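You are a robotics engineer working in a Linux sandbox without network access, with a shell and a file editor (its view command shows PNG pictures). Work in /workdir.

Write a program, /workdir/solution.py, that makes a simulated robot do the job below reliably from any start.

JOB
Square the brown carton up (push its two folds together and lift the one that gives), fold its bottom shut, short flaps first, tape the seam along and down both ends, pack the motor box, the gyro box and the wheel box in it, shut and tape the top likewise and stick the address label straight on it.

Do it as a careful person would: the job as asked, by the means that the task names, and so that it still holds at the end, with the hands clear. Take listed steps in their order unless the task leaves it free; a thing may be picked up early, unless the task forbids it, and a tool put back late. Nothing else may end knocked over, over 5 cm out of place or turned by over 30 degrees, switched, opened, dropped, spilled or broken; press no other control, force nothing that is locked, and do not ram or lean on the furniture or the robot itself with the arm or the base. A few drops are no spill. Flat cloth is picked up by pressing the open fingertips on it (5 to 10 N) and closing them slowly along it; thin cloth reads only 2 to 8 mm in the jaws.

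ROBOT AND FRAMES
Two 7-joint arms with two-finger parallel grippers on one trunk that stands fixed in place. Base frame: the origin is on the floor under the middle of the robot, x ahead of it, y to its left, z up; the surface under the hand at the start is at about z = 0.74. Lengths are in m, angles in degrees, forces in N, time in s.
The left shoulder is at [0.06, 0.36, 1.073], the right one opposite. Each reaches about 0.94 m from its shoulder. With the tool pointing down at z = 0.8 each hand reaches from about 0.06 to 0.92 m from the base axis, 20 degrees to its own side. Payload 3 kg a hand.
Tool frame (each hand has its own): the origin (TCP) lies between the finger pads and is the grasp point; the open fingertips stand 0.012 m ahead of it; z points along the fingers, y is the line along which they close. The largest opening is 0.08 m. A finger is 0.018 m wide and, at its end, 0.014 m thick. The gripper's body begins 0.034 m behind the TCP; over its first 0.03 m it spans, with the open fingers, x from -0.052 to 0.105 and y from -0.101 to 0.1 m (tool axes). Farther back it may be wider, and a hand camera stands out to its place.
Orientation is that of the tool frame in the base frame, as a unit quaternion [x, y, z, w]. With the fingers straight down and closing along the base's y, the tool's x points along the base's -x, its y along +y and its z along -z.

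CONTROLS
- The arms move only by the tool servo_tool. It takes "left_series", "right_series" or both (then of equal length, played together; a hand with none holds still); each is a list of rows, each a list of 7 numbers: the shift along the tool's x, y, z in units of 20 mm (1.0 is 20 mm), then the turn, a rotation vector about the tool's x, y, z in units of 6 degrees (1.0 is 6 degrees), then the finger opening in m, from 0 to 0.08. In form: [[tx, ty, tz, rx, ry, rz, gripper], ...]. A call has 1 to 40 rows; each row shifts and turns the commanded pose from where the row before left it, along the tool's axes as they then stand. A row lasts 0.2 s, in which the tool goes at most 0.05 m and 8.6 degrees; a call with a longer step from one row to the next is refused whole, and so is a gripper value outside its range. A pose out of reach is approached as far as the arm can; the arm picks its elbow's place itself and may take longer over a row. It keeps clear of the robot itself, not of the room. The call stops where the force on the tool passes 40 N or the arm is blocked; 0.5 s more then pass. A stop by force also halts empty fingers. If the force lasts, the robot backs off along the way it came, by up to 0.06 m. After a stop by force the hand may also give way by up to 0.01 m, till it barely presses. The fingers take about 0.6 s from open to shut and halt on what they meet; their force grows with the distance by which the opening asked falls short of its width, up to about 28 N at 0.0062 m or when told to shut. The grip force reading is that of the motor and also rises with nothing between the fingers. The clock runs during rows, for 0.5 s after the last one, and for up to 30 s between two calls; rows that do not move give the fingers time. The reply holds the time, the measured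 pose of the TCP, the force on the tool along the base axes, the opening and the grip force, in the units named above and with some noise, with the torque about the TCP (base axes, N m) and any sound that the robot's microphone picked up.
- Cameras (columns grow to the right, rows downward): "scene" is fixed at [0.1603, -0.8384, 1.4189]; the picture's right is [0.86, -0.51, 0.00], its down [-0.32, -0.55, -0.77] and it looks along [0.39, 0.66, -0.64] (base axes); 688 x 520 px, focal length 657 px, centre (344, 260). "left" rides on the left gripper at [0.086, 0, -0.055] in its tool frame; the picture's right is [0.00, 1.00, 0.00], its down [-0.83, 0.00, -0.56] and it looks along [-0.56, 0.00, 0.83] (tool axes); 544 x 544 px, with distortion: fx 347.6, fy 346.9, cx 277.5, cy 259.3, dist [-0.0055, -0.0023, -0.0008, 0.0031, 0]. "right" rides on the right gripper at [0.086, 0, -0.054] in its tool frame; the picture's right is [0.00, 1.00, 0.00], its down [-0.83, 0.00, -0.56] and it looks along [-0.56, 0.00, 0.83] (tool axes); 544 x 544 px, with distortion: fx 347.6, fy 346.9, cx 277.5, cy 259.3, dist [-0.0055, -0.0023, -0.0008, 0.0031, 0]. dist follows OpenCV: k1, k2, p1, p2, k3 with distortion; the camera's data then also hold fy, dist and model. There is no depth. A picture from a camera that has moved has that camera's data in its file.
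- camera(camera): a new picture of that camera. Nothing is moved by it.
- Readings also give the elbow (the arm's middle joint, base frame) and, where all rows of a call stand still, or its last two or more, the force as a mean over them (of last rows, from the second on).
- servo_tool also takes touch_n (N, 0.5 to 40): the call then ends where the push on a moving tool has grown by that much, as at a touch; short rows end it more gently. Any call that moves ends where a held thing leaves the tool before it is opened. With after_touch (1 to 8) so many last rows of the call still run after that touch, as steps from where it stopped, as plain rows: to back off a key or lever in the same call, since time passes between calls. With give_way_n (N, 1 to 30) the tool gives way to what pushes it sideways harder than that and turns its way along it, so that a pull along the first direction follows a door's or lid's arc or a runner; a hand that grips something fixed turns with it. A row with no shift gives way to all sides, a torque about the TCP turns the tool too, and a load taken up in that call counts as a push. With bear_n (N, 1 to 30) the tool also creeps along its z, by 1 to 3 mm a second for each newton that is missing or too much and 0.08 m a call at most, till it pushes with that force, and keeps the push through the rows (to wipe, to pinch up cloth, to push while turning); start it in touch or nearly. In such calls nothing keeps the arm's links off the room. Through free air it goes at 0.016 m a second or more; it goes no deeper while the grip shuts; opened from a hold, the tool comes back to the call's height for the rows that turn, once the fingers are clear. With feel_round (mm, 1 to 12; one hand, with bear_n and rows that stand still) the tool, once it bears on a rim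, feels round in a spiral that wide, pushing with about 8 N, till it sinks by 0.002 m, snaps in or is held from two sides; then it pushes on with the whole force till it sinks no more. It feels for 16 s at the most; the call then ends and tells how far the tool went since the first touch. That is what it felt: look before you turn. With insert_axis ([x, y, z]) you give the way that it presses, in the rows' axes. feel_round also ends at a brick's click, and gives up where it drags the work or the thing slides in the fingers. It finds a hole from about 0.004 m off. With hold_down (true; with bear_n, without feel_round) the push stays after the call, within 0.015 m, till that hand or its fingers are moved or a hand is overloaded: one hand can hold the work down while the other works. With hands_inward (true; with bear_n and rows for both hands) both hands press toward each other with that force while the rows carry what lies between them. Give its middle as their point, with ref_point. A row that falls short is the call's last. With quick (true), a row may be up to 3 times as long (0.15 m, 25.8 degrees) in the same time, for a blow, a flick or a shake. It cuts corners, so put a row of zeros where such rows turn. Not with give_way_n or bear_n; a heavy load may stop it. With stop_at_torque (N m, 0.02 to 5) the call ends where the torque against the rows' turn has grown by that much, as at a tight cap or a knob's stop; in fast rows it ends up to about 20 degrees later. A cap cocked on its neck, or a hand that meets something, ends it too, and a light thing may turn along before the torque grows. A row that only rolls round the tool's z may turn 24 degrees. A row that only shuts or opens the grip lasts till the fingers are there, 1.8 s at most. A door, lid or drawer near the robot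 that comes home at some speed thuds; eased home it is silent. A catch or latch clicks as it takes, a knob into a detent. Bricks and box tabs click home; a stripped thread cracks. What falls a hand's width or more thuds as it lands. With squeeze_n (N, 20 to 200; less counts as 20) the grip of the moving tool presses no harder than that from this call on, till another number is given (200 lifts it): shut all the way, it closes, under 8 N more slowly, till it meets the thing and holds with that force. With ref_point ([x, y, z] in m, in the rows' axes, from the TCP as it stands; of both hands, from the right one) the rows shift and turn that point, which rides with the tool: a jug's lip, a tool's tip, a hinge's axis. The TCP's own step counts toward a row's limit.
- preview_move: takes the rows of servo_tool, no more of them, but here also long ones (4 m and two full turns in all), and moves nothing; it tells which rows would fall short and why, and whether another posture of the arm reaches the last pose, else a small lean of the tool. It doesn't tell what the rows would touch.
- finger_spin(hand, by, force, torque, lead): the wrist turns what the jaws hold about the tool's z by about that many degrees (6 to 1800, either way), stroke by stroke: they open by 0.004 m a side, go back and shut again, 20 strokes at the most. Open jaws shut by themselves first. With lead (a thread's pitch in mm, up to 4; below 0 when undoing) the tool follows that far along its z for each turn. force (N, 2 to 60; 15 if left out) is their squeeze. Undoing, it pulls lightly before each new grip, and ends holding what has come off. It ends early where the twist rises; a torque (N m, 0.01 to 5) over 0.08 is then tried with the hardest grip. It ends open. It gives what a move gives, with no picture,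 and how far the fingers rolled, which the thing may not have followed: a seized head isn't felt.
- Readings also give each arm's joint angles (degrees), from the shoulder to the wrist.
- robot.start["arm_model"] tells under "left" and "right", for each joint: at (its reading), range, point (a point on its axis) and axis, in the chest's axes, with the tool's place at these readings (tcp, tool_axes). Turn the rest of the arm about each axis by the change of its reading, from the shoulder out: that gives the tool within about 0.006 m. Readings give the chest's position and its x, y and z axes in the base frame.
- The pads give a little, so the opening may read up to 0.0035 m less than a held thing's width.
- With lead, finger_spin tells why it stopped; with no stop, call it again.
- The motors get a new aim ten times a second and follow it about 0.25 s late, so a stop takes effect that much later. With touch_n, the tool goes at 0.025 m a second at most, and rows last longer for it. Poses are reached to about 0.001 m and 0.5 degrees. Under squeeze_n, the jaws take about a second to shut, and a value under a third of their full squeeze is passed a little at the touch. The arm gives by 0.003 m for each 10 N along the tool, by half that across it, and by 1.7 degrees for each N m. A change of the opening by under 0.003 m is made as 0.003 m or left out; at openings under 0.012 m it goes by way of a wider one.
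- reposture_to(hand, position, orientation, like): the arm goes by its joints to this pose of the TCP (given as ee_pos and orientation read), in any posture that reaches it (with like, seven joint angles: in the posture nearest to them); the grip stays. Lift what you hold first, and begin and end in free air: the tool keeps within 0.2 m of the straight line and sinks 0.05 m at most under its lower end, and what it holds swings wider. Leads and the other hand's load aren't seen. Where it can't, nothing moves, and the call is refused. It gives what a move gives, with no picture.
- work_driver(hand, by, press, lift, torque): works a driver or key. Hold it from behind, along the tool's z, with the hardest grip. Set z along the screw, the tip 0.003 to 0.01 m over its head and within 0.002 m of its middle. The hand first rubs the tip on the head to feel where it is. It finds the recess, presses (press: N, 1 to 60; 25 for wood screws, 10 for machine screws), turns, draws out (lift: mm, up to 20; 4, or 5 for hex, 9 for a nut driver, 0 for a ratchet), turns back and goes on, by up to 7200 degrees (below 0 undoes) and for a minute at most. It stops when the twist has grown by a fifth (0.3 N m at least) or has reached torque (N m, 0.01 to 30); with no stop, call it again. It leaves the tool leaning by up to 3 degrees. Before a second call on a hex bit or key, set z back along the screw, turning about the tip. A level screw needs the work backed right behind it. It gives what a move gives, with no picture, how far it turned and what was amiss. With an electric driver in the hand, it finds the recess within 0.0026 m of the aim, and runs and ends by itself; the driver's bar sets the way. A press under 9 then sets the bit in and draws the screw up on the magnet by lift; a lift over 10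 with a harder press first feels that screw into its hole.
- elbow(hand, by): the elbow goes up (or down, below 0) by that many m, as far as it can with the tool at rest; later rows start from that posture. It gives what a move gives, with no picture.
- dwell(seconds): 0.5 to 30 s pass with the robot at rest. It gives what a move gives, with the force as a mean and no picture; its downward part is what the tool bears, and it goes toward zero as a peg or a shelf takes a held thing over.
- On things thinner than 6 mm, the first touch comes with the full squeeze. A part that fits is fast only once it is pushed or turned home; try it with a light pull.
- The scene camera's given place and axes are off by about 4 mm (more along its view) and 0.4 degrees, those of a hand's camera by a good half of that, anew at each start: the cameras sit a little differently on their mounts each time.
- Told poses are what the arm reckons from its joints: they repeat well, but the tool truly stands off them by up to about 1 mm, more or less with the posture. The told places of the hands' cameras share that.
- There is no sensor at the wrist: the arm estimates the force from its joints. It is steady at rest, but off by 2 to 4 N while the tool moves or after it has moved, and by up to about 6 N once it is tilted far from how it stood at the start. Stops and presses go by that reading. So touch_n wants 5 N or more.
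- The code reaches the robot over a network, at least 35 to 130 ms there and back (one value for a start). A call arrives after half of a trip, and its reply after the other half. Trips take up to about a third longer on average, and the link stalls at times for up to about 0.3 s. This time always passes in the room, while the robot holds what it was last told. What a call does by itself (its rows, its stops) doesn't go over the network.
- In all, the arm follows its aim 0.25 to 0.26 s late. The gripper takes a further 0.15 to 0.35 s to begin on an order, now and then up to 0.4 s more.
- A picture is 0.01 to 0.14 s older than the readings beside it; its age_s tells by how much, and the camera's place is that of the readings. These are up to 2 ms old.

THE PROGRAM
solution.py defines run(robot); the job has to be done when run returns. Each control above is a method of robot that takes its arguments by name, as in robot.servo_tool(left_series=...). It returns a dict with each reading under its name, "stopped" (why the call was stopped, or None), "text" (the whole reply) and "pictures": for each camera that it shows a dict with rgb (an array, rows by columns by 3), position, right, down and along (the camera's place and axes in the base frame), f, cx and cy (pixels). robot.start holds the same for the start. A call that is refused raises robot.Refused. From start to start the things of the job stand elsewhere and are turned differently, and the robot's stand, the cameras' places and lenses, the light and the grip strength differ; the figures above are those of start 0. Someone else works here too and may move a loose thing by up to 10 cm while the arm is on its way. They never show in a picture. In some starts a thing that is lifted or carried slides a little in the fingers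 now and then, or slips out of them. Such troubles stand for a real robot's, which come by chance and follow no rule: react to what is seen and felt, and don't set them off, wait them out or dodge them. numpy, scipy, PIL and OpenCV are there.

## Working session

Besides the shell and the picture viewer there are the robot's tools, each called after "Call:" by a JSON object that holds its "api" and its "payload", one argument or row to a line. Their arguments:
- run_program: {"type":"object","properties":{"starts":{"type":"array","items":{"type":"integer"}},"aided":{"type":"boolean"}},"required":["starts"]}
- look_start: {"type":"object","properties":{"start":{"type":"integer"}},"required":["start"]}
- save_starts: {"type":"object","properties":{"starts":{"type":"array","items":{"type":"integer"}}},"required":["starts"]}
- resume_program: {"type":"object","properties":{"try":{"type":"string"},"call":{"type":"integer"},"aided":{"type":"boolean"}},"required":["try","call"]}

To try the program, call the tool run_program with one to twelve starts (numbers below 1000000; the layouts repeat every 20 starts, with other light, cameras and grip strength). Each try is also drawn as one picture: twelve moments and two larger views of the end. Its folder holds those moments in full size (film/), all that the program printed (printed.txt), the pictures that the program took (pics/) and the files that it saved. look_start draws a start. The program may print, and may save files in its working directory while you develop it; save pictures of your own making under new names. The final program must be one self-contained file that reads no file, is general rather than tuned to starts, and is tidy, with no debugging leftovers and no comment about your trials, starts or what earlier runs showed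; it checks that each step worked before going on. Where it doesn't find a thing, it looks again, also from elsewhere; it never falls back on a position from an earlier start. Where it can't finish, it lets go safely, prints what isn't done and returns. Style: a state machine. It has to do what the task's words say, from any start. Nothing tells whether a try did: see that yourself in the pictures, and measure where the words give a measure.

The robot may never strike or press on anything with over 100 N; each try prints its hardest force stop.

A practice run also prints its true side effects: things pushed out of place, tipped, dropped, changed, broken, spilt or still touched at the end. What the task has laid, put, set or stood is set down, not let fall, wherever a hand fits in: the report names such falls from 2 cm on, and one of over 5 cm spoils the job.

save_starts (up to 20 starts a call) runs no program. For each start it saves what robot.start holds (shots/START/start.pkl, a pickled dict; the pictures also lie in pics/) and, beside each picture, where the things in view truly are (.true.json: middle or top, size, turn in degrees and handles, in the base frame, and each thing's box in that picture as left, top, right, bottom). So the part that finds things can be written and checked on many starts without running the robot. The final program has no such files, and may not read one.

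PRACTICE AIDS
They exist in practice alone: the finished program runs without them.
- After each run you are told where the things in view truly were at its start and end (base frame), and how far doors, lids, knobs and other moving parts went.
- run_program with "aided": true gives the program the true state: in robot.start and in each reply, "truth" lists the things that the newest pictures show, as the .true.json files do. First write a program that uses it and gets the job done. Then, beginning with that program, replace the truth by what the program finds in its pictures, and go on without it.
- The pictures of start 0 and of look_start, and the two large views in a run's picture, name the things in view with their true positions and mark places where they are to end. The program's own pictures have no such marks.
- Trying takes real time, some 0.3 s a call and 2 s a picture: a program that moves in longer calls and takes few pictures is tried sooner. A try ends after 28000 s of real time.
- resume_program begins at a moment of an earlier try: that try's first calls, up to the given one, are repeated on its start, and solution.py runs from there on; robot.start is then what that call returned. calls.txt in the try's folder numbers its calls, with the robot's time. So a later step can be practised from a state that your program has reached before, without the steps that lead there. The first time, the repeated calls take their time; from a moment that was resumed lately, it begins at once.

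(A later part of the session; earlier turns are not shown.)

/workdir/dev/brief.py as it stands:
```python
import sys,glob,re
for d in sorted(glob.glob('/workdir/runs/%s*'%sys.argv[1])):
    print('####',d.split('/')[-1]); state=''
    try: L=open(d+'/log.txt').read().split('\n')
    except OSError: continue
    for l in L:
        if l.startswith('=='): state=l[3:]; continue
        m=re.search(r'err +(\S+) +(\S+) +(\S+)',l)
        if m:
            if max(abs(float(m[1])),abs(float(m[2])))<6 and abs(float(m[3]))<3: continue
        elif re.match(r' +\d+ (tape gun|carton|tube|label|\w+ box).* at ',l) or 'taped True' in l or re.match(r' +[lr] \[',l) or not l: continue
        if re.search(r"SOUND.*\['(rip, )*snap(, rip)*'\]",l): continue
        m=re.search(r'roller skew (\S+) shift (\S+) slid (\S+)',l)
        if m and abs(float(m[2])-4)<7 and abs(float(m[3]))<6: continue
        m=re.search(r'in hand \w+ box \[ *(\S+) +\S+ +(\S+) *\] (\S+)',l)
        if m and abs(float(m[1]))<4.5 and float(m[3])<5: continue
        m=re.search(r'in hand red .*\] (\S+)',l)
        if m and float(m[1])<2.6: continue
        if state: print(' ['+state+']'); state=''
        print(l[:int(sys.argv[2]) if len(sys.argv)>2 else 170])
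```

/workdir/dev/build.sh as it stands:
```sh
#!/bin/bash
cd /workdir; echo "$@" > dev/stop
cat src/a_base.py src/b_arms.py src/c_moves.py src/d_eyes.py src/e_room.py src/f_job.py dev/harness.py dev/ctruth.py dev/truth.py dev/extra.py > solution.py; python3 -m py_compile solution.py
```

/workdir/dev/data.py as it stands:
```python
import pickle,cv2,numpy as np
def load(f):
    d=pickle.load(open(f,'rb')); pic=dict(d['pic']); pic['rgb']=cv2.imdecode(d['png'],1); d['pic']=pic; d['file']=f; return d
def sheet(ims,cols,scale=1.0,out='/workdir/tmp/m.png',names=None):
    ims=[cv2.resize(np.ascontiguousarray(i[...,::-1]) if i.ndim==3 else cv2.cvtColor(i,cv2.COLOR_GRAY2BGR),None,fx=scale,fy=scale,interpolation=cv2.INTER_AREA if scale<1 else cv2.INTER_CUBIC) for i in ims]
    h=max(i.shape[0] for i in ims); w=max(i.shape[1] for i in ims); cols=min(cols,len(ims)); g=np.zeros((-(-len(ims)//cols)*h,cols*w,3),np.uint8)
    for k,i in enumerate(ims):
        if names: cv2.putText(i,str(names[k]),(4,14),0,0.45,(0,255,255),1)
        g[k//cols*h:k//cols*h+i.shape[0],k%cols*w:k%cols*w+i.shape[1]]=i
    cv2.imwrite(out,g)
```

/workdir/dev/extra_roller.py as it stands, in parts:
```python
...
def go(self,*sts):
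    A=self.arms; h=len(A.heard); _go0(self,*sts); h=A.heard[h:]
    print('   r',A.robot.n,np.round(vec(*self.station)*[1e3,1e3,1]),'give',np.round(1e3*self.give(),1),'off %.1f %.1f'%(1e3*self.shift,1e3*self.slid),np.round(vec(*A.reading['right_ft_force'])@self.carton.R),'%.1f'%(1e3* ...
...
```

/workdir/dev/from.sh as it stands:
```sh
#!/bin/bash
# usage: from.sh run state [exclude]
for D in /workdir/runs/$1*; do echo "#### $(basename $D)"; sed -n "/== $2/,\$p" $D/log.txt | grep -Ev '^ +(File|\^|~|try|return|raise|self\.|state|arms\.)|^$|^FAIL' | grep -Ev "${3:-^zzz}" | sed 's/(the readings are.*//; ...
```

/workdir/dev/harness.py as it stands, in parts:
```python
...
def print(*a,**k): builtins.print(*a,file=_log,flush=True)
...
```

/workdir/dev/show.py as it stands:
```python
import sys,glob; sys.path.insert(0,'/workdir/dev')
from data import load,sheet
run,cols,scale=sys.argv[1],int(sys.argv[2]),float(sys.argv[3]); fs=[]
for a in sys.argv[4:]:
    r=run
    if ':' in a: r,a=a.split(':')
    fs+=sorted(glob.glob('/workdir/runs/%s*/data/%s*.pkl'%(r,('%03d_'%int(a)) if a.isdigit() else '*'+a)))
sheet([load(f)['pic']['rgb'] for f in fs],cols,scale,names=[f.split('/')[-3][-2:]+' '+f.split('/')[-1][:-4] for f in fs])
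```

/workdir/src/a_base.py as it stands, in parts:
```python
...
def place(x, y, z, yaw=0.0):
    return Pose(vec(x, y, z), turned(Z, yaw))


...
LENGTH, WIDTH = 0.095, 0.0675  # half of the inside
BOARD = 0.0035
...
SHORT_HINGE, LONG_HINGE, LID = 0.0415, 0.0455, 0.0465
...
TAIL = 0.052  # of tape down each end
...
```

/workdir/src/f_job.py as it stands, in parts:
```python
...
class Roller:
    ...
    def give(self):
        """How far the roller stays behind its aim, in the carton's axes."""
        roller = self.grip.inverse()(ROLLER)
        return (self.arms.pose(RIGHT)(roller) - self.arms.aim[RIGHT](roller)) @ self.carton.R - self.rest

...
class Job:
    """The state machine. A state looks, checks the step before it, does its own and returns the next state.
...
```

```bash
cd /workdir; python3 dev/brief.py '088_start6' 260 | grep -v "^ *[0-9]* t=" | head -50
```

```text
#### 088_start60
 [survey call 1 t=1]
   11 motor box at 0.318 -0.073 125 err   1.3  -1.1  -3.7 q0.64
 [place_flat call 27 t=40]
   33 carton at 0.464 -0.311 -107 err  -3.9   7.5   3.1 q0.87
 [place_flat call 38 t=56]
   44 carton at 0.450 -0.273 -80 err  -4.9   7.7   1.4 q0.87
 [fold_short_flaps call 128 t=239]
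   NOTE 133 ['left hand out of reach, approached as far as the arm can: row 14 (row 14: the arm would meet the other arm; short by 0.011 m and 1.0 degrees)']
   NOTE 135 ['left hand out of reach, approached as far as the arm can: row 4 (row 4: the arm would meet the other arm; short by 0.011 m and 0.0 degrees)']
fold_short_flaps: the left hand fell short
 [fold_short_flaps call 139 t=256]
   NOTE 149 ['left hand out of reach, approached as far as the arm can: row 14 (row 14: the arm would meet the other arm; short by 0.009 m and 1.0 degrees)']
   NOTE 151 ['left hand out of reach, approached as far as the arm can: row 4 (row 4: the arm would meet the other arm; short by 0.009 m and 0.0 degrees)']
fold_short_flaps: the left hand fell short
 [fold_short_flaps call 155 t=281]
   NOTE 165 ['left hand out of reach, approached as far as the arm can: row 14 (row 14: the arm would meet the other arm; short by 0.008 m and 1.0 degrees)']
   NOTE 167 ['left hand out of reach, approached as far as the arm can: row 4 (row 4: the arm would meet the other arm; short by 0.005 m and 0.0 degrees)']
fold_short_flaps: the left hand fell short
 [fold_short_flaps call 171 t=305]
   NOTE 181 ['left hand out of reach, approached as far as the arm can: row 14 (row 14: the arm would meet the other arm; short by 0.009 m and 1.0 degrees)']
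   NOTE 183 ['left hand out of reach, approached as far as the arm can: row 4 (row 4: the arm would meet the other arm; short by 0.011 m and 0.0 degrees)']
fold_short_flaps: the left hand fell short
end 188 336.7 not done: ['fold the bottom shut', 'tape the bottom', 'pack the motor box', 'pack the gyro box', 'pack the wheel box', 'fold the top shut', 'tape the top', 'stick the label on']
#### 088_start61
 [place_flat call 37 t=60]
   43 carton at 0.548 -0.271 1 err   8.7  -2.3   2.3 q0.90
 [fold_short_flaps call 128 t=248]
   NOTE 133 ['left hand out of reach, approached as far as the arm can: row 14 (row 14: the arm would meet the other arm; short by 0.004 m and 1.0 degrees)']
   NOTE 135 ['left hand out of reach, approached as far as the arm can: row 4 (row 4: the arm would meet the other arm; short by 0.003 m and 0.0 degrees)']
fold_short_flaps: the left hand fell short
 [fold_short_flaps call 139 t=266]
   NOTE 149 ['left hand out of reach, approached as far as the arm can: row 14 (row 14: the arm would meet the other arm; short by 0.005 m and 1.0 degrees)']
   NOTE 151 ['left hand out of reach, approached as far as the arm can: row 4 (row 4: the arm would meet the other arm; short by 0.003 m and 0.0 degrees)']
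fold_short_flaps: the left hand fell short
 [fold_short_flaps call 155 t=292]
   NOTE 165 ['left hand out of reach, approached as far as the arm can: row 14 (row 14: the arm would meet the other arm; short by 0.004 m and 1.0 degrees)']
   NOTE 167 ['left hand out of reach, approached as far as the arm can: row 4 (row 4: the arm would meet the other arm; short by 0.004 m and 0.0 degrees)']
fold_short_flaps: the left hand fell short
 [fold_short_flaps call 171 t=319]
   NOTE 181 ['left hand out of reach, approached as far as the arm can: row 14 (row 14: the arm would meet the other arm; short by 0.007 m and 1.0 degrees)']
   NOTE 183 ['left hand out of reach, approached as far as the arm can: row 4 (row 4: the arm would meet the other arm; short by 0.006 m and 0.0 degrees)']
fold_short_flaps: the left hand fell short
end 188 349.6 not done: ['fold the bottom shut', 'tape the bottom', 'pack the motor box', 'pack the gyro box', 'pack the wheel box', 'fold the top shut', 'tape the top', 'stick the label on']
#### 088_start62
 [place_flat call 15 t=19]
   21 carton at 0.553 -0.156 -76 err  -7.3   3.5   4.4 q0.87
 [place_flat call 26 t=37]
   32 carton at 0.472 -0.154 -90 err   0.7   4.2   4.3 q0.87
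 [pack call 265 t=569]
```

```bash
cd /workdir; python3 dev/show.py 088_start56 4 0.7 224 226 088_start59:391 088_start59:393 ; dev/from.sh 088_start56 hold_shut | head -22; dev/from.sh 088_start59 hold_shut 'taped|tape gun at|^ +[lr] \[' | cut -c1-150 | head -80
```

```text
#### 088_start56
== hold_shut call 153 t=325
   158 carton at 0.529 -0.137 15 flaps 60 72 52 54 (95 90 51 51) err   1.8   0.6   0.6 sh 87.1 q0.93
   165 carton at 0.529 -0.133 13 flaps 90 90 90 90 (95 91 90 90) err   2.3   5.1  -0.7 sh 87.1 q0.92
== take_gun call 166 t=352
   169 tape gun at 0.482 -0.435 -6  q0.95
   172 tape gun at 0.483 -0.437 -6 err   3.2  -0.5   0.3 q0.86
== tape call 176 t=369
   in hand red [-0.  -1.1  1.4] 1.5 q0.82 
   SOUND 201 ['snap']
   roller skew 3 shift -0.4 slid 0.0 gap 21.8
== put_gun_back call 204 t=428
   gun in hand [ 3.  1. -0.] [ 2.  0. -0.]
== check_tape call 216 t=454
   221 carton at 0.531 -0.136 15 flaps 90 90 90 90 (94 91 90 90) err   2.2   1.2   0.8 sh 87.1 q0.96
   226 taped False
   231 taped False
   236 taped False
check_tape: the tape does not hold the seam from end to end
  239 t=473  l[0.622 0.013 1.082] F[1 -0 -1] g80.0 j4=90| r[0.440 -0.286 1.081] F[1 0 -1] g80.0 j4=156|  bbf=90.1 fbf=90.4 lbf=94.5 lw=87.1 rbf=90.8 | C [0.515, -0.07, 0.
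      l [  22   21    5   90   21   72 -102] elbow [0.23 0.28 1.34]
      r [  6 -36  -1 156  22  49 -66] elbow [-0.06 -0.37  1.38]
#### 088_start59
== hold_shut call 156 t=329
   161 carton at 0.509 -0.135 15 flaps 58 74 52 54 (92 91 51 51) err   0.3   0.7   1.0 sh 87.1 q0.93
   168 carton at 0.508 -0.132 14 flaps 90 90 90 90 (92 91 90 90) err  -0.3   6.0  -0.8 sh 87.1 q0.92
== take_gun call 169 t=356
== tape call 179 t=373
   roller skew 5 shift -3.3 slid 0.0 gap 22.0
tape: the tape did not stick
  202 t=416  l[0.452 -0.155 0.913] F[-4 1 21] g59.6 j4=121| r[0.505 -0.252 1.154] F[2 4 -5] g22.0 j4=126|  bbf=90.4 fbf=90.4 lbf=92.4 lw=87.1 rbf=91.1
== put_gun_back call 203 t=417
   gun in hand [-3. -0.  0.] [-3. -0. -2.]
   in hand red [-0.  -0.  -1.6] 1.8 q0.83 
== check_tape call 214 t=442
   219 carton at 0.511 -0.135 15 flaps 90 90 82 76 (92 91 53 53) err   0.5   0.8   0.5 sh 87.1 q0.95
check_tape: the tape does not hold the seam from end to end
  237 t=462  l[0.602 0.013 1.082] F[1 2 -1] g79.6 j4=95| r[0.419 -0.284 1.082] F[-0 2 0] g79.9 j4=159|  bbf=53.2 fbf=53.2 lbf=92.4 lw=87.1 rbf=91.1 | 
== hold_shut call 238 t=463
   243 carton at 0.511 -0.135 15 flaps 90 90 70 66 (92 91 53 53) err   0.3   0.5   0.9 sh 87.1 q0.95
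   250 carton at 0.510 -0.131 14 flaps 90 90 90 90 (92 91 90 90) err   0.3   5.6  -0.1 sh 87.1 q0.92
== take_gun call 251 t=489
== tape call 261 t=505
   in hand red [-0.  -1.7  1.1] 1.3 q0.83 
   roller skew 5 shift -4.0 slid 0.0 gap 22.0
tape: the tape did not stick
  285 t=549  l[0.454 -0.155 0.913] F[-4 0 22] g59.6 j4=121| r[0.505 -0.252 1.155] F[2 6 -4] g22.0 j4=126|  bbf=90.4 fbf=90.4 lbf=92.4 lw=87.1 rbf=91 |
== put_gun_back call 286 t=550
   gun in hand [-2. -0.  3.] [-2. -1. -5.]
   in hand red [-0.3 -0.  -5.2] 5.7 q0.85 
== check_tape call 297 t=576
   302 carton at 0.512 -0.135 14 flaps 90 90 82 76 (92 91 53 53) err   0.2   1.0   1.3 sh 87.1 q0.95
check_tape: the tape does not hold the seam from end to end
  320 t=596  l[0.605 0.013 1.082] F[0 2 -0] g79.6 j4=94| r[0.421 -0.283 1.082] F[-1 2 -0] g79.9 j4=158|  bbf=53.2 fbf=53.2 lbf=92.4 lw=87.1 rbf=91 | C
== hold_shut call 321 t=597
   326 carton at 0.513 -0.134 14 flaps 90 90 68 64 (92 91 53 53) err   0.4   1.0   0.7 sh 87.1 q0.95
   333 carton at 0.511 -0.132 13 flaps 90 90 90 90 (92 91 90 90) err  -0.3   5.6   0.2 sh 87.1 q0.92
== take_gun call 334 t=624
== tape call 344 t=640
   in hand red [-0.  -1.3  1.6] 1.7 q0.83 
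   SOUND 370 ['snap']
   roller skew 6 shift 0.0 slid -2.5 gap 22.1
== put_gun_back call 373 t=701
== check_tape call 383 t=725
   388 carton at 0.514 -0.134 14 flaps 90 90 90 86 (92 91 90 90) err   0.7   1.2   0.1 sh 87.1 q0.95
check_tape: the tape does not hold the seam from end to end
  406 t=745  l[0.606 0.014 1.081] F[-0 1 1] g79.6 j4=94| r[0.422 -0.283 1.081] F[-1 1 -1] g79.9 j4=158|  bbf=90.1 fbf=90.4 lbf=92.3 lw=87.1 rbf=90.9 |
== hold_shut call 407 t=746
   412 carton at 0.514 -0.134 14 flaps 90 90 90 84 (92 91 90 90) err   0.5   1.2   0.3 sh 87.1 q0.95
   419 carton at 0.515 -0.131 12 flaps 90 90 90 90 (92 91 90 90) err   2.3   5.0  -1.7 sh 87.1 q0.75
== take_gun call 420 t=772
== tape call 430 t=789
   in hand red [-0.  -1.3  1.5] 1.6 q0.83 
   SOUND 463 ['snap']
   roller skew 6 shift 0.9 slid 0.0 gap 22.3
== put_gun_back call 466 t=860
== check_tape call 476 t=885
   481 carton at 0.515 -0.134 15 flaps 90 90 90 90 (92 91 90 90) err   0.7   0.8   0.7 sh 87.1 q0.96
check_tape: the tape does not hold the seam from end to end
  499 t=905  l[0.606 0.015 1.081] F[-0 0 1] g79.6 j4=94| r[0.425 -0.283 1.081] F[-1 2 -1] g79.9 j4=158|  bbf=90.1 fbf=90.4 lbf=92.3 lw=87.1 rbf=90.9 |
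end 500 909.7 not done: ['tape the bottom', 'pack the motor box', 'pack the gyro box', 'pack the wheel box', 'fold the top shut', 'tape the top', 'sti
```

View /workdir/tmp/m.png

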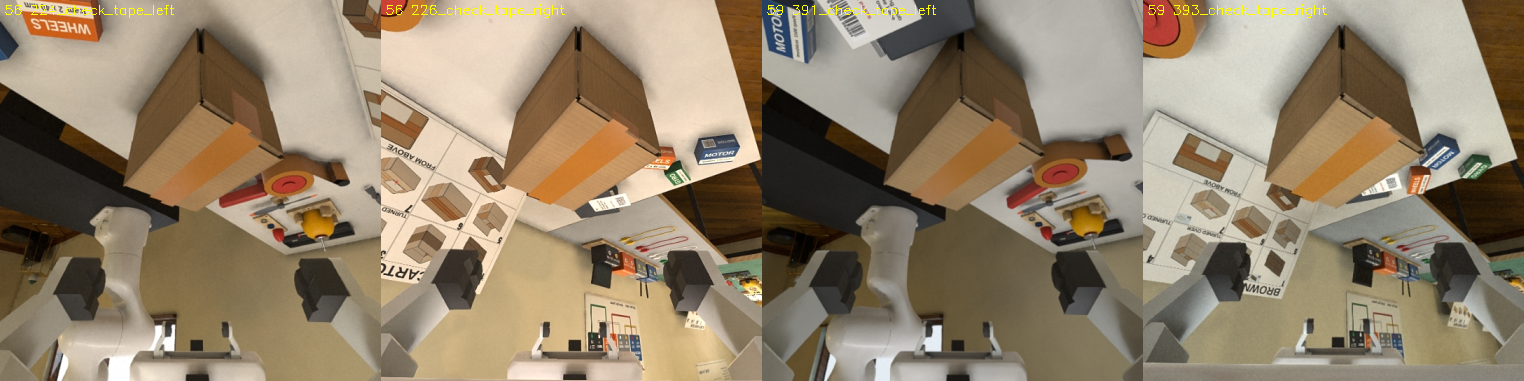

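```bash
cd /workdir; cat dev/extra_roller.py; cp dev/extra_roller.py dev/extra.py; dev/build.sh check_tape put_gun_back; cat dev/dry.py | head -60
```

```text
def gunstate(A):
    A.robot.keep=False; T=[t for t in A.robot.camera(camera='right').get('truth',[]) if t['name']=='red tape gun']; A.robot.keep=True
    if not T: return 'unseen'
    g=T[0]; H=A.pose(RIGHT); a,b=H.inverse()(g['centre']),H.inverse()(g['handles'][0]); d=a-b
    sw=math.degrees(math.atan2(d[1],-d[0])-math.atan2(0.0173,0.0943)); tip=math.degrees(math.atan2(d[2],-d[0]))
    return 'sw %.1f tip %.1f slid %.1f'%(sw,tip,1e3*((a+b)/2)[0]+5-17)
_go0=_go
def go(self,*sts):
    A=self.arms; h=len(A.heard); _go0(self,*sts); h=A.heard[h:]
    print('   r',A.robot.n,np.round(vec(*self.station)*[1e3,1e3,1]),'give',np.round(1e3*self.give(),1),'off %.1f %.1f'%(1e3*self.shift,1e3*self.slid),np.round(vec(*A.reading['right_ft_force'])@self.carton.R),'%.1f'%(1e3*A.gap(RIGHT)),gunstate(A),h.count('rip') or '','snap' if 'snap' in h else '')
Roller.go=go
import sys; sys.path.insert(0,'/workdir/dev')
import kin, numpy as np
src=''.join(open('/workdir/src/'+f).read() for f in ('a_base.py','b_arms.py','c_moves.py'))
exec(src)
ARM={LEFT:kin.L,RIGHT:kin.Rr}
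def check(hand,poses,q=None,show=1):
    a=ARM[hand]; out=a.path([(P.p,P.R) for P in poses],q=q,show=False)
    Q=np.array([o[0] for o in out]); ok=[o[1] for o in out]
    if show: print(hand[0],'ok' if all(ok) else 'BAD%s'%[i for i,o in enumerate(ok) if not o][:6],'min',Q.min(0).round().astype(int),'max',Q.max(0).round().astype(int))
    return Q,ok
def segdist(a,b,c,d):
    t=np.linspace(0,1,15)[:,None]; P=a+t*(b-a); Q=c+t*(d-c); return np.linalg.norm(P[:,None]-Q[None],axis=2).min()
def caps(h,q):
    p,R,P,A=ARM[h].fk(q)
    return dict(upper=(P[0],P[2],0.065),elbow=(P[2],P[3],0.065),fore=(P[3],P[4],0.065),wrist=(P[4],P[6]-R[:,2]*0.107,0.06),top=(P[6]-R[:,2]*0.14,P[6]-R[:,2]*0.0,0.05))
def armgap(ql,qr):
    return min((round(segdist(a,b,c,d)-r-s,3),n,m) for n,(a,b,r) in caps(LEFT,ql).items() for m,(c,d,s) in caps(RIGHT,qr).items())
```

Call:
{"api": "resume_program", "payload": {
  "try": "088_start56",
  "call": 176,
  "aided": true
}}

```text
start 56: the program ran to its end; ended at 430 s after 48 calls; force stops 0; side effects: parcel front bottom is still touched; parcel gun is still touched; picture: runs/089_start56/film.png
truly, at the start (base frame, m): brown carton middle [0.467, -0.186, 0.742], turned -1.0 degrees; motor box middle [0.39, 0.089, 0.758], turned 152.0 degrees; brown carton inside top [0.466, -0.225, 0.811], turned -1.0 degrees; gyro box middle [0.466, 0.177, 0.753], turned -90.0 degrees; wheel box middle [0.505, 0.01, 0.755], turned 76.0 degrees; address label middle [0.616, 0.101, 0.815], turned -107.0 degrees; red tape gun middle [0.534, -0.424, 0.769], turned -6.0 degrees; label feeder middle [0.652, 0.09, 0.777], turned -107.0 degrees; brown carton back bottom flap middle [0.6, -0.268, 0.75], turned to 0.0 degrees (shut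 90.0, open 0.0); brown carton front bottom flap middle [0.465, -0.265, 0.742], turned to 0.0 degrees (shut 90.0, open 0.0); brown carton right bottom flap middle [0.627, -0.265, 0.744], turned to -0.0 degrees (shut 90.0, open 0.0); brown carton left bottom flap middle [0.437, -0.26, 0.748], turned to 0.0 degrees (shut 90.0, open 0.0); new propeller middle [0.499, -0.56, 0.765], turned 0.0 degrees; brown carton left top flap middle [0.441, -0.11, 0.748], turned to 0.0 degrees (shut 90.0, open 0.0); brown carton front top flap middle [0.469, -0.107, 0.742], turned to 0.0 degrees (shut 90.0, open 0.0); brown carton back wall middle [0.602, -0.189, 0.75], turned to 178.0 degrees (shut 90.0, open 0.0)
truly, at the end (base frame, m): brown carton middle [0.516, -0.069, 0.853], turned -165.0 degrees; motor box middle [0.372, 0.137, 0.758], turned 152.0 degrees; brown carton inside top [0.533, -0.136, 0.892], turned -165.0 degrees; gyro box middle [0.466, 0.177, 0.753], turned -90.0 degrees; wheel box middle [0.488, 0.079, 0.755], turned 134.0 degrees; address label middle [0.616, 0.101, 0.815], turned -107.0 degrees; brown carton front bottom flap middle [0.524, -0.103, 0.897], turned to 90.5 degrees (shut 90.0, open 0.0); red tape gun middle [0.593, -0.292, 1.123], turned -171.0 degrees; brown carton right bottom flap middle [0.47, -0.155, 0.893], turned to 91.0 degrees (shut 90.0, open 0.0); brown carton back bottom flap middle [0.536, -0.172, 0.897], turned to 90.2 degrees (shut 90.0, open 0.0); brown carton right wall middle [0.436, -0.162, 0.853], turned to 87.2 degrees (shut 90.0, open 0.0); brown carton left wall middle [0.624, -0.113, 0.853], turned to 87.2 degrees (shut 90.0, open 0.0); brown carton front top flap middle [0.516, -0.07, 0.774], turned to 0.6 degrees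 (shut 90.0, open 0.0); brown carton back wall middle [0.545, -0.205, 0.853], turned to 92.8 degrees (shut 90.0, open 0.0); brown carton right top flap middle [0.436, -0.162, 0.778], turned to 0.0 degrees (shut 90.0, open 0.0); brown carton left top flap middle [0.624, -0.113, 0.778], turned to -0.0 degrees (shut 90.0, open 0.0)
truly, parts that move: brown carton back bottom flap turns from 90 (shut) to 0 (open) degrees: 0 at the start, -1.6 to 90.4 on the way, 90.2 at the end; brown carton front bottom flap turns from 90 (shut) to 0 (open) degrees: 0 at the start, -1.4 to 90.5 on the way, 90.5 at the end; brown carton right bottom flap turns from 90 (shut) to 0 (open) degrees: -0 at the start, -0 to 150.5 on the way, 91 at the end; brown carton left bottom flap turns from 90 (shut) to 0 (open) degrees: 0 at the start, 0 to 158.5 on the way, 94.5 at the end; brown carton left top flap turns from 90 (shut) to 0 (open) degrees: 0 at the start, 0 to 0 on the way, -0 at the end; brown carton front top flap turns from 90 (shut) to 0 (open) degrees: 0 at the start, -1 to 1.3 on the way, 0.6 at the end; brown carton back wall turns from 90 (shut) to 0 (open) degrees: 178 at the start, 53.2 to 178 on the way, 92.8 at the end; brown carton left wall turns from 90 (shut) to 0 (open) degrees: 2 at the start, 2 to 126.8 on the way, 87.2 at the end
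```

```bash
cd /workdir; cat runs/089_start56/log.txt | cut -c1-150; grep -h -B0 "hold_shut call" -A2 runs/088*/log.txt | grep "flaps 90 90 90 90.*q0" | awk 'NR%1==0' | cut -c1-120 | head -50
```

```text
resumed /workdir/runs/088_start56/ck_176_tape.pkl
   in hand red [-0.  -0.9  1.3] 1.4 q0.82 
   r 182 [124. -11.  15.] give [-0.4  0.3 -1.5] off 0.0 0.0 [ 1.  2. -5.] 21.8 sw -0.3 tip -0.0 slid 0.9  
   r 184 [104.  -5.  15.] give [ 5.8 -0.6 -1.3] off 0.0 0.0 [ 5.  2. -4.] 21.8 sw -0.5 tip -0.2 slid 1.0  
   r 186 [104.  16.  15.] give [ 5.3 -0.7 -1.1] off 0.0 0.0 [ 3.  2. -5.] 21.8 sw 0.3 tip 0.2 slid 0.8 1 
   r 188 [104.  60.  15.] give [ 0.6 -0.7  0.6] off 0.0 0.0 [ 1.  2. -3.] 21.8 sw -0.3 tip -0.0 slid 1.2 1 
   r 190 [100.  60.  15.] give [ 0.5 -0.1  0.4] off 0.0 0.0 [ 0.  1. -3.] 21.8 sw -0.3 tip -0.0 slid 1.4  
   r 192 [96. 60. 15.] give [ 0.7 -0.1  0.9] off 0.0 0.0 [ 1.  1. -4.] 21.8 sw -0.3 tip -0.0 slid 0.3  
   r 194 [92. 60. 15.] give [ 0.7 -0.3  0.5] off 0.0 0.0 [-1.  2. -4.] 21.8 sw 0.3 tip -0.2 slid 0.8  
   r 196 [88. 60. 15.] give [ 0.8 -0.6  0.6] off 0.0 0.0 [ 2.  0. -2.] 21.8 sw 0.3 tip -0.2 slid 1.2  
   r 198 [86. 53. 15.] give [-0.7  0.3  4.3] off 0.0 0.0 [0. 1. 4.] 21.8 sw 0.3 tip -0.1 slid 1.0 1 
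   r 200 [24. 53. 15.] give [-1.5  0.1  4.2] off 0.0 0.0 [2. 1. 6.] 21.8 sw -0.2 tip -0.6 slid 0.9 2 
   r 205 [-87.  52. -46.] give [ 4.4 -0.6  5.7] off 0.0 0.0 [1. 1. 4.] 21.8 sw 0.7 tip -0.2 slid 1.8 4 
   r 207 [-88.  52. -46.] give [ 4.4 -0.7  4.9] off 0.0 1.6 [3. 1. 2.] 21.8 sw 0.4 tip -0.0 slid 1.6  
   r 209 [-105.   34.  -55.] give [-2.8 -0.4 -1.2] off 0.0 1.6 [-4.  2. -3.] 21.8 sw -0.2 tip -0.1 slid 2.0  
   r 211 [-105.   33.  -55.] give [-3.7 -0.3 -2.8] off 2.2 1.6 [-3.  2. -3.] 21.8 sw -0.2 tip -0.2 slid 2.0 1 
   r 213 [-105.   32.  -55.] give [-4.6 -0.3 -2.7] off 3.4 1.6 [-5.  2. -3.] 21.8 sw -0.4 tip -0.0 slid 2.1  
   r 215 [-105.   -1.  -55.] give [-4.1 -0.3 -2.4] off 3.4 1.6 [-5.  3. -3.] 22.1 sw -1.1 tip 0.0 slid 1.9 1 
   r 217 [-105.   -5.  -47.] give [-4.3  0.3 -1.5] off 3.4 1.6 [-5.  2. -3.] 22.1 sw -0.9 tip -0.4 slid 1.5  
   SOUND 219 ['snap']
   r 219 [-105.   -7.  -43.] give [-4.6  0.1 -1.4] off 3.4 1.6 [-6.  1. -4.] 22.1 sw -1.0 tip 0.0 slid 1.8  snap
   roller skew 3 shift 3.4 slid 1.6 gap 22.1
   r 221 [-95. 126.   0.] give [ 0.8 -0.5  0.7] off 3.4 1.6 [ 0.  1. -4.] 21.8 sw -0.3 tip 0.1 slid 1.2  
== put_gun_back call 224 t=430
end 224 430.3 not done: ['tape the bottom', 'pack the motor box', 'pack the gyro box', 'pack the wheel box', 'fold the top shut', 'tape the top', 'sti
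   183 carton at 0.530 -0.168 9 flaps 90 90 90 90 (93 91 90 90) err   1.3   2.3  -1.0 sh 87.1 q0.91
   389 carton at 0.482 -0.166 19 flaps 90 90 90 90 (90 90 90 90) err  -0.5   0.8  -0.7 sh 88.6 q0.90
   204 carton at 0.536 -0.134 14 flaps 90 90 90 90 (93 91 90 90) err  -0.2   4.5  -1.0 sh 87.1 q0.91
   448 carton at 0.520 -0.093 22 flaps 90 90 90 90 (90 90 90 90) err  -0.7   2.8  -0.8 sh 88.5 q0.90
   188 carton at 0.526 -0.162 11 flaps 90 90 90 90 (94 93 90 90) err   0.1   5.5  -0.9 sh 87.1 q0.92
   271 carton at 0.529 -0.164 11 flaps 90 90 90 90 (94 91 90 90) err   0.6   5.6   0.4 sh 87.1 q0.93
   336 carton at 0.531 -0.162 11 flaps 90 90 90 90 (94 91 90 90) err   0.4   5.1  -0.1 sh 87.1 q0.93
   401 carton at 0.533 -0.161 11 flaps 90 90 90 90 (94 91 90 90) err   0.5   5.7  -0.7 sh 87.1 q0.93
   165 carton at 0.529 -0.133 13 flaps 90 90 90 90 (95 91 90 90) err   2.3   5.1  -0.7 sh 87.1 q0.92
   245 carton at 0.531 -0.136 15 flaps 90 90 90 90 (94 91 90 90) err   2.1   1.1   0.8 sh 87.1 q0.94
   252 carton at 0.531 -0.133 14 flaps 90 90 90 90 (94 91 90 90) err   3.1   4.9  -1.0 sh 87.1 q0.79
   300 carton at 0.532 -0.137 15 flaps 90 90 90 90 (94 91 90 90) err   2.4   1.1  -0.4 sh 87.1 q0.92
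   307 carton at 0.533 -0.134 14 flaps 90 90 90 90 (94 91 90 90) err   3.5   4.9  -1.5 sh 87.1 q0.78
   513 carton at 0.513 -0.152 17 flaps 90 90 90 90 (90 90 90 90) err   0.5   3.5   0.0 sh 88.4 q0.91
   164 carton at 0.526 -0.146 15 flaps 90 90 90 90 (92 93 90 90) err  -1.8   3.5   0.3 sh 87.1 q0.92
   392 carton at 0.532 -0.155 14 flaps 90 90 90 90 (90 90 90 90) err  -3.0   0.9   0.0 sh 88.6 q0.91
   141 carton at 0.527 -0.167 9 flaps 90 90 90 90 (93 91 90 90) err   0.7   2.8  -0.0 sh 87.1 q0.91
   349 carton at 0.521 -0.212 14 flaps 90 90 90 90 (90 90 90 90) err   0.3   1.2   0.3 sh 88.5 q0.91
   168 carton at 0.508 -0.132 14 flaps 90 90 90 90 (92 91 90 90) err  -0.3   6.0  -0.8 sh 87.1 q0.92
   250 carton at 0.510 -0.131 14 flaps 90 90 90 90 (92 91 90 90) err   0.3   5.6  -0.1 sh 87.1 q0.92
   333 carton at 0.511 -0.132 13 flaps 90 90 90 90 (92 91 90 90) err  -0.3   5.6   0.2 sh 87.1 q0.92
   419 carton at 0.515 -0.131 12 flaps 90 90 90 90 (92 91 90 90) err   2.3   5.0  -1.7 sh 87.1 q0.75
   153 carton at 0.532 -0.104 12 flaps 90 90 90 90 (93 91 90 90) err   1.0  -0.5   0.1 sh 87.1 q0.90
   372 carton at 0.479 -0.149 15 flaps 90 90 90 90 (90 90 90 90) err  -0.4  -1.3   0.1 sh 88.6 q0.90
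```

Call:
{"api": "resume_program", "payload": {
  "try": "088_start59",
  "call": 179,
  "aided": true
}}

```text
start 59: the program ran to its end; ended at 418 s after 38 calls; force stops 2, the hardest at 40 N; side effects: parcel back bottom is still touched; parcel front bottom is still touched; parcel gun is still touched; picture: runs/090_start59/film.png
truly, at the start (base frame, m): motor box middle [0.37, 0.043, 0.758], turned 42.0 degrees; brown carton inside top [0.478, -0.194, 0.811], turned -22.0 degrees; gyro box middle [0.385, 0.213, 0.753], turned 41.0 degrees; wheel box middle [0.511, 0.178, 0.755], turned -134.0 degrees; address label middle [0.553, 0.053, 0.815], turned -109.0 degrees; brown carton back bottom flap middle [0.588, -0.283, 0.75], turned to 0.0 degrees (shut 90.0, open 0.0); red tape gun middle [0.548, -0.417, 0.769], turned 18.0 degrees; brown carton back wall middle [0.618, -0.21, 0.75], turned to 178.0 degrees (shut 90.0, open 0.0); brown carton front bottom flap middle [0.463, -0.232, 0.742], turned to 0.0 degrees (shut 90.0, open 0.0); brown carton back top flap middle [0.648, -0.136, 0.75], turned to 0.0 degrees (shut 90.0, open 0.0); brown carton left bottom flap middle [0.439, -0.218, 0.748], turned to 0.0 degrees (shut 90.0, open 0.0); brown carton left wall middle [0.467, -0.148, 0.748], turned to 2.0 degrees (shut 90.0, open 0.0); label feeder middle [0.589, 0.04, 0.777], turned -109.0 degrees; brown carton front top flap middle [0.523, -0.085, 0.742], turned to 0.0 degrees (shut 90.0, open 0.0); brown carton left top flap middle [0.496, -0.078, 0.748], turned to 0.0 degrees (shut 90.0, open 0.0); carton leaflet middle [0.866, -0.115, 0.873], turned -85.0 degrees
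truly, at the end (base frame, m): brown carton middle [0.496, -0.069, 0.853], turned -165.0 degrees; motor box middle [0.429, 0.1, 0.758], turned 27.0 degrees; brown carton inside top [0.514, -0.136, 0.892], turned -165.0 degrees; gyro box middle [0.385, 0.213, 0.753], turned 41.0 degrees; wheel box middle [0.511, 0.178, 0.755], turned -124.0 degrees; address label middle [0.553, 0.053, 0.815], turned -109.0 degrees; brown carton right bottom flap middle [0.45, -0.154, 0.893], turned to 91.1 degrees (shut 90.0, open 0.0); red tape gun middle [0.523, -0.247, 1.117], turned 105.0 degrees; brown carton back bottom flap middle [0.516, -0.171, 0.897], turned to 90.4 degrees (shut 90.0, open 0.0); brown carton right wall middle [0.417, -0.161, 0.853], turned to 87.1 degrees (shut 90.0, open 0.0); brown carton front bottom flap middle [0.505, -0.102, 0.897], turned to 90.4 degrees (shut 90.0, open 0.0); brown carton back wall middle [0.525, -0.205, 0.853], turned to 92.9 degrees (shut 90.0, open 0.0); brown carton left bottom flap middle [0.57, -0.12, 0.892], turned to 92.4 degrees (shut 90.0, open 0.0); brown carton right top flap middle [0.417, -0.161, 0.778], turned to -0.0 degrees (shut 90.0, open 0.0); brown carton left wall middle [0.604, -0.113, 0.853], turned to 87.1 degrees (shut 90.0, open 0.0); brown carton front top flap middle [0.496, -0.069, 0.774], turned to -0.1 degrees (shut 90.0, open 0.0)
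truly, parts that move: brown carton back bottom flap turns from 90 (shut) to 0 (open) degrees: 0 at the start, -1.5 to 90.4 on the way, 90.4 at the end; brown carton back wall turns from 90 (shut) to 0 (open) degrees: 178 at the start, 56.2 to 178 on the way, 92.9 at the end; brown carton front bottom flap turns from 90 (shut) to 0 (open) degrees: 0 at the start, -1.2 to 90.4 on the way, 90.4 at the end; brown carton back top flap turns from 90 (shut) to 0 (open) degrees: 0 at the start, 0 to 2.3 on the way, 1.7 at the end; brown carton left bottom flap turns from 90 (shut) to 0 (open) degrees: 0 at the start, 0 to 155 on the way, 92.4 at the end; brown carton left wall turns from 90 (shut) to 0 (open) degrees: 2 at the start, 2 to 123.8 on the way, 87.1 at the end; brown carton front top flap turns from 90 (shut) to 0 (open) degrees: 0 at the start, -0.5 to 1.3 on the way, -0.1 at the end; brown carton left top flap turns from 90 (shut) to 0 (open) degrees: 0 at the start, 0 to 0 on the way, 0 at the end
```

```bash
cd /workdir; cat runs/090_start59/log.txt | cut -c1-150
```

```text
resumed /workdir/runs/088_start59/ck_179_tape.pkl
   r 185 [124. -11.  15.] give [-0.8  0.8 -1.7] off 0.0 0.0 [ 3.  3. -3.] 22.0 sw -0.2 tip 0.4 slid 0.5  
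   r 187 [104.  -5.  15.] give [ 4.1 -1.1 -1.2] off 0.0 0.0 [ 8.  4. -3.] 22.3 sw 2.0 tip 0.9 slid 0.5  
   r 189 [104.  -4.  15.] give [ 4.4 -1.5 -1. ] off -2.1 0.0 [ 8.  4. -4.] 22.7 sw 2.4 tip 0.3 slid 0.9  
   r 191 [104.  16.  15.] give [ 3.9 -2.4 -0.6] off -2.1 0.0 [ 8.  3. -4.] 22.7 sw 2.5 tip 0.5 slid 1.2  
   r 193 [124.  16.  15.] give [-0.2 -1.2  0.4] off -2.1 0.0 [ 3.  3. -4.] 22.0 sw -0.0 tip 0.6 slid -0.3  
   r 195 [124. -11.  15.] give [-0.8 -1.3  0.5] off -2.1 0.0 [ 3.  4. -4.] 22.0 sw 0.0 tip 0.6 slid -0.1  
   r 197 [104.  -5.  15.] give [ 4.8 -0.6 -1.4] off -2.1 0.0 [ 8.  3. -4.] 22.7 sw 2.4 tip 0.4 slid 0.1  
   r 199 [104.  16.  15.] give [ 4.4 -0.7 -2.3] off -2.1 0.0 [ 7.  3. -4.] 22.7 sw 2.4 tip 0.5 slid 0.1  
   r 201 [124.  16.  15.] give [ 0.4  0.  -0.8] off -2.1 0.0 [ 4.  3. -4.] 22.0 sw -0.1 tip 0.6 slid -1.0  
   r 203 [124. -11.  15.] give [-0.4 -0.3 -0.6] off -2.1 0.0 [ 4.  3. -4.] 22.0 sw 0.0 tip 0.6 slid -0.7  
   r 205 [104.  -5.  15.] give [ 4.9 -0.3 -0.8] off -2.1 0.0 [ 8.  3. -5.] 22.7 sw 2.4 tip 0.3 slid -0.7  
   r 207 [104.  16.  15.] give [ 4.8 -0.2 -1. ] off -2.1 0.0 [ 7.  3. -5.] 22.7 sw 2.6 tip 1.0 slid -1.5  
   r 209 [124.  16.  15.] give [ 0.6  0.5 -0.9] off -2.1 0.0 [ 4.  3. -5.] 22.0 sw 0.5 tip 1.0 slid -2.2  
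   roller skew 5 shift -2.1 slid 0.0 gap 22.0
   r 211 [ 95. 126.   0.] give [ 1.  -0.1 -0.7] off -2.1 0.0 [ 4.  4. -5.] 22.0 sw -0.2 tip 0.6 slid -2.5  
tape: the tape did not stick
  216 t=417  l[0.452 -0.155 0.913] F[-4 0 21] g59.6 j4=121| r[0.506 -0.251 1.154] F[3 5 -4] g22.0 j4=126|  bbf=90.4 btf=1.7 fbf=90.4 lbf=92.4 lw=87.1 
      l [ 48  23   1 121 -50  10  62] elbow [0.19 0.21 1.33]
      r [-48   2  34 126  71 111  48] elbow [ 0.15 -0.39  1.39]
== put_gun_back call 217 t=418
end 217 418.2 not done: ['tape the bottom', 'pack the motor box', 'pack the gyro box', 'pack the wheel box', 'fold the top shut', 'tape the top', 'sti
```

```bash
cd /workdir; cp dev/extra_roller.py dev/extra.py; cat >> dev/extra.py <<'EOF'

def roll_tape_on(self, roller):
    C=roller.carton; x,z=LENGTH+BOARD+0.005,LID-TAIL
    for lean,dy,dz,dyaw in VARS:
        roller.go((x+0.02,z-0.006,lean)); roller.carton=C@place(0.1,dy,dz,dyaw)@place(-0.1,0,0); roller.shift=-0.002
        print('VAR',lean,dy,dz,dyaw); self.arms.heard=''
        roller.go((x+0.02,z-0.006,lean)); roller.go((x,z,lean)); roller.go((x,z+0.022,lean))
        if 'rip' in self.arms.heard: break
        roller.go((x+0.02,z+0.022,lean))
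Job.roll_tape_on=roll_tape_on
VARS=[(15,0,0,0),(15,0,-0.005,0),(15,0,0.005,0),(15,0,0,3),(15,0,0,-3),(15,0.005,0,0),(15,-0.005,0,0),(20,0,0,0),(25,0,0,0),(30,0,0,0)]
EOF
dev/build.sh check_tape put_gun_back
```

```text
(no output)
```

Call:
{"api": "resume_program", "payload": {
  "try": "088_start59",
  "call": 179,
  "aided": true
}}

```text
start 59: the program ran to its end; ended at 426 s after 47 calls; force stops 0; side effects: parcel back bottom is still touched; parcel front bottom is still touched; parcel gun is still touched; picture: runs/091_start59/film.png
truly, at the start (base frame, m): motor box middle [0.37, 0.043, 0.758], turned 42.0 degrees; brown carton inside top [0.478, -0.194, 0.811], turned -22.0 degrees; gyro box middle [0.385, 0.213, 0.753], turned 41.0 degrees; wheel box middle [0.511, 0.178, 0.755], turned -134.0 degrees; address label middle [0.553, 0.053, 0.815], turned -109.0 degrees; brown carton back bottom flap middle [0.588, -0.283, 0.75], turned to 0.0 degrees (shut 90.0, open 0.0); red tape gun middle [0.548, -0.417, 0.769], turned 18.0 degrees; brown carton back wall middle [0.618, -0.21, 0.75], turned to 178.0 degrees (shut 90.0, open 0.0); brown carton front bottom flap middle [0.463, -0.232, 0.742], turned to 0.0 degrees (shut 90.0, open 0.0); brown carton back top flap middle [0.648, -0.136, 0.75], turned to 0.0 degrees (shut 90.0, open 0.0); brown carton left bottom flap middle [0.439, -0.218, 0.748], turned to 0.0 degrees (shut 90.0, open 0.0); brown carton left wall middle [0.467, -0.148, 0.748], turned to 2.0 degrees (shut 90.0, open 0.0); label feeder middle [0.589, 0.04, 0.777], turned -109.0 degrees; brown carton front top flap middle [0.523, -0.085, 0.742], turned to 0.0 degrees (shut 90.0, open 0.0); brown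 carton left top flap middle [0.496, -0.078, 0.748], turned to 0.0 degrees (shut 90.0, open 0.0); carton leaflet middle [0.866, -0.115, 0.873], turned -85.0 degrees
truly, at the end (base frame, m): brown carton middle [0.496, -0.069, 0.853], turned -165.0 degrees; motor box middle [0.429, 0.1, 0.758], turned 27.0 degrees; brown carton inside top [0.514, -0.136, 0.892], turned -165.0 degrees; gyro box middle [0.385, 0.213, 0.753], turned 41.0 degrees; wheel box middle [0.511, 0.178, 0.755], turned -124.0 degrees; address label middle [0.553, 0.053, 0.815], turned -109.0 degrees; brown carton right bottom flap middle [0.45, -0.154, 0.893], turned to 91.1 degrees (shut 90.0, open 0.0); red tape gun middle [0.542, -0.246, 1.116], turned 133.0 degrees; brown carton back bottom flap middle [0.516, -0.172, 0.897], turned to 90.4 degrees (shut 90.0, open 0.0); brown carton right wall middle [0.417, -0.162, 0.853], turned to 87.1 degrees (shut 90.0, open 0.0); brown carton front bottom flap middle [0.505, -0.102, 0.897], turned to 90.4 degrees (shut 90.0, open 0.0); brown carton back wall middle [0.525, -0.205, 0.853], turned to 92.9 degrees (shut 90.0, open 0.0); brown carton left bottom flap middle [0.57, -0.12, 0.892], turned to 92.4 degrees (shut 90.0, open 0.0); brown carton right top flap middle [0.417, -0.161, 0.778], turned to -0.0 degrees (shut 90.0, open 0.0); brown carton left wall middle [0.604, -0.113, 0.853], turned to 87.1 degrees (shut 90.0, open 0.0); brown carton front top flap middle [0.496, -0.069, 0.774], turned to -0.2 degrees (shut 90.0, open 0.0)
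truly, parts that move: brown carton back bottom flap turns from 90 (shut) to 0 (open) degrees: 0 at the start, 0 to 90.4 on the way, 90.4 at the end; brown carton back wall turns from 90 (shut) to 0 (open) degrees: 178 at the start, 92.9 to 178 on the way, 92.9 at the end; brown carton front bottom flap turns from 90 (shut) to 0 (open) degrees: 0 at the start, 0 to 90.4 on the way, 90.4 at the end; brown carton back top flap turns from 90 (shut) to 0 (open) degrees: 0 at the start, 0 to 0 on the way, 0 at the end; brown carton left bottom flap turns from 90 (shut) to 0 (open) degrees: 0 at the start, 0 to 92.4 on the way, 92.4 at the end; brown carton left wall turns from 90 (shut) to 0 (open) degrees: 2 at the start, 2 to 87.1 on the way, 87.1 at the end; brown carton front top flap turns from 90 (shut) to 0 (open) degrees: 0 at the start, -0.3 to 0 on the way, -0.2 at the end; brown carton left top flap turns from 90 (shut) to 0 (open) degrees: 0 at the start, 0 to 0 on the way, 0 at the end
```

```bash
cd /workdir; grep -v "\[12[0-9]\.\|\[ *124" runs/091_start59/log.txt | cut -c1-150
```

```text
resumed /workdir/runs/088_start59/ck_179_tape.pkl
VAR 15 0 0 0
   r 189 [104.  -5.  15.] give [ 4.7  0.2 -3.5] off -2.0 0.0 [ 8.  4. -4.] 22.3 sw 2.3 tip 0.7 slid 0.6  
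   r 191 [104.  16.  15.] give [ 4.1 -0.2 -3.7] off -2.0 0.0 [ 8.  4. -4.] 22.5 sw 2.1 tip 0.2 slid 0.9  
VAR 15 0 -0.005 0
   r 199 [104.  -5.  15.] give [ 3.4 -0.9 -3. ] off -2.0 0.0 [ 9.  3. -4.] 22.7 sw 2.4 tip 1.0 slid 0.3  
   r 201 [104.  16.  15.] give [ 3.5 -1.5 -3.2] off -2.0 0.0 [ 7.  3. -6.] 22.7 sw 2.3 tip 0.5 slid -0.4  
VAR 15 0 0.005 0
   r 209 [104.  -5.  15.] give [ 3.7 -0.7 -3.3] off -2.0 0.0 [ 7.  3. -4.] 22.7 sw 2.3 tip 0.8 slid -0.5  
   r 211 [104.  16.  15.] give [ 3.2 -1.  -4.1] off -2.0 0.0 [ 8.  3. -5.] 22.7 sw 2.8 tip 0.2 slid -0.6  
VAR 15 0 0 3
   r 219 [104.  -5.  15.] give [ 4.2 -1.4 -3.5] off -2.0 0.0 [ 8.  3. -4.] 22.7 sw 2.7 tip 0.4 slid -1.5  
   r 221 [104.  16.  15.] give [ 2.6 -1.  -3.3] off -2.0 0.0 [ 8.  3. -5.] 22.9 sw 2.9 tip 0.3 slid -1.9 1 
   roller skew 5 shift -2.0 slid 0.0 gap 22.9
   SOUND 223 ['snap']
   r 223 [ 95. 126.   0.] give [-1.2 -1.  -3.2] off -2.0 0.0 [ 3.  4. -4.] 22.0 sw 0.6 tip 0.4 slid -2.8  snap
== put_gun_back call 226 t=426
end 226 425.5 not done: ['tape the bottom', 'pack the motor box', 'pack the gyro box', 'pack the wheel box', 'fold the top shut', 'tape the top', 'sti
```

```bash
cd /workdir; python3 dev/show.py 088_start59 3 1.0 172 175 182
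```

```text
(no output)
```

View /workdir/tmp/m.png

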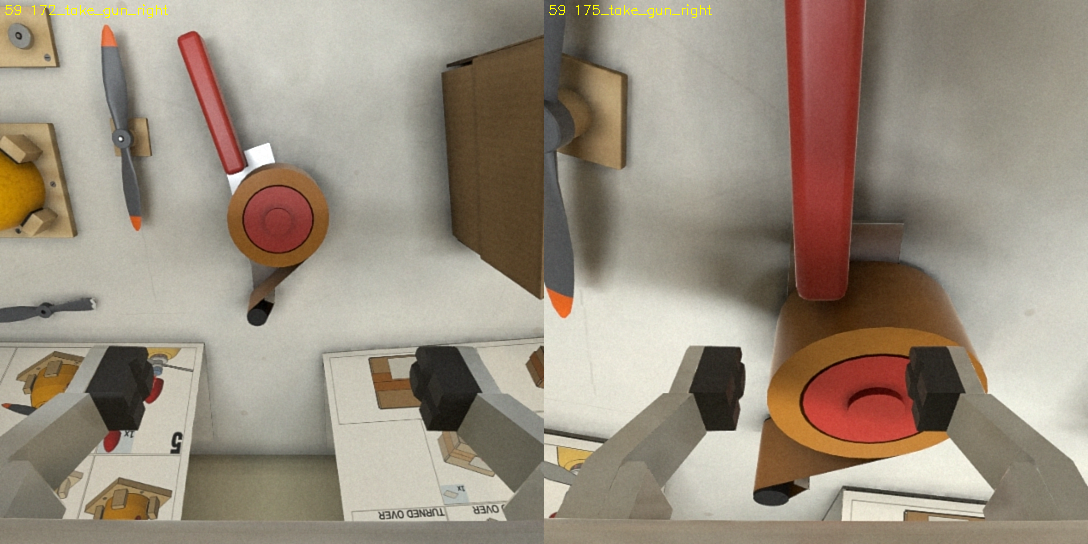

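```bash
cd /workdir; cp dev/extra_roller.py dev/extra.py; cat >> dev/extra.py <<'EOF'

def roll_tape_on(self, roller):
    C=roller.carton; x,z=LENGTH+BOARD+0.005,LID-TAIL+0.01
    print('grip force',self.arms.reading['right_finger_force'])
    roller.carton=C@place(0,-0.03,0)
    for lean in (15,30,45):
        roller.go((x+0.025,z,lean)); roller.rest=roller.rest+roller.give(); print('VAR',lean)
        for d in (0,0.003,0.006,0.01,0.015,0.02): roller.go((x-d,z,lean))
        roller.go((x+0.025,z,lean))
Job.roll_tape_on=roll_tape_on
EOF
dev/build.sh check_tape put_gun_back
```

```text
(no output)
```

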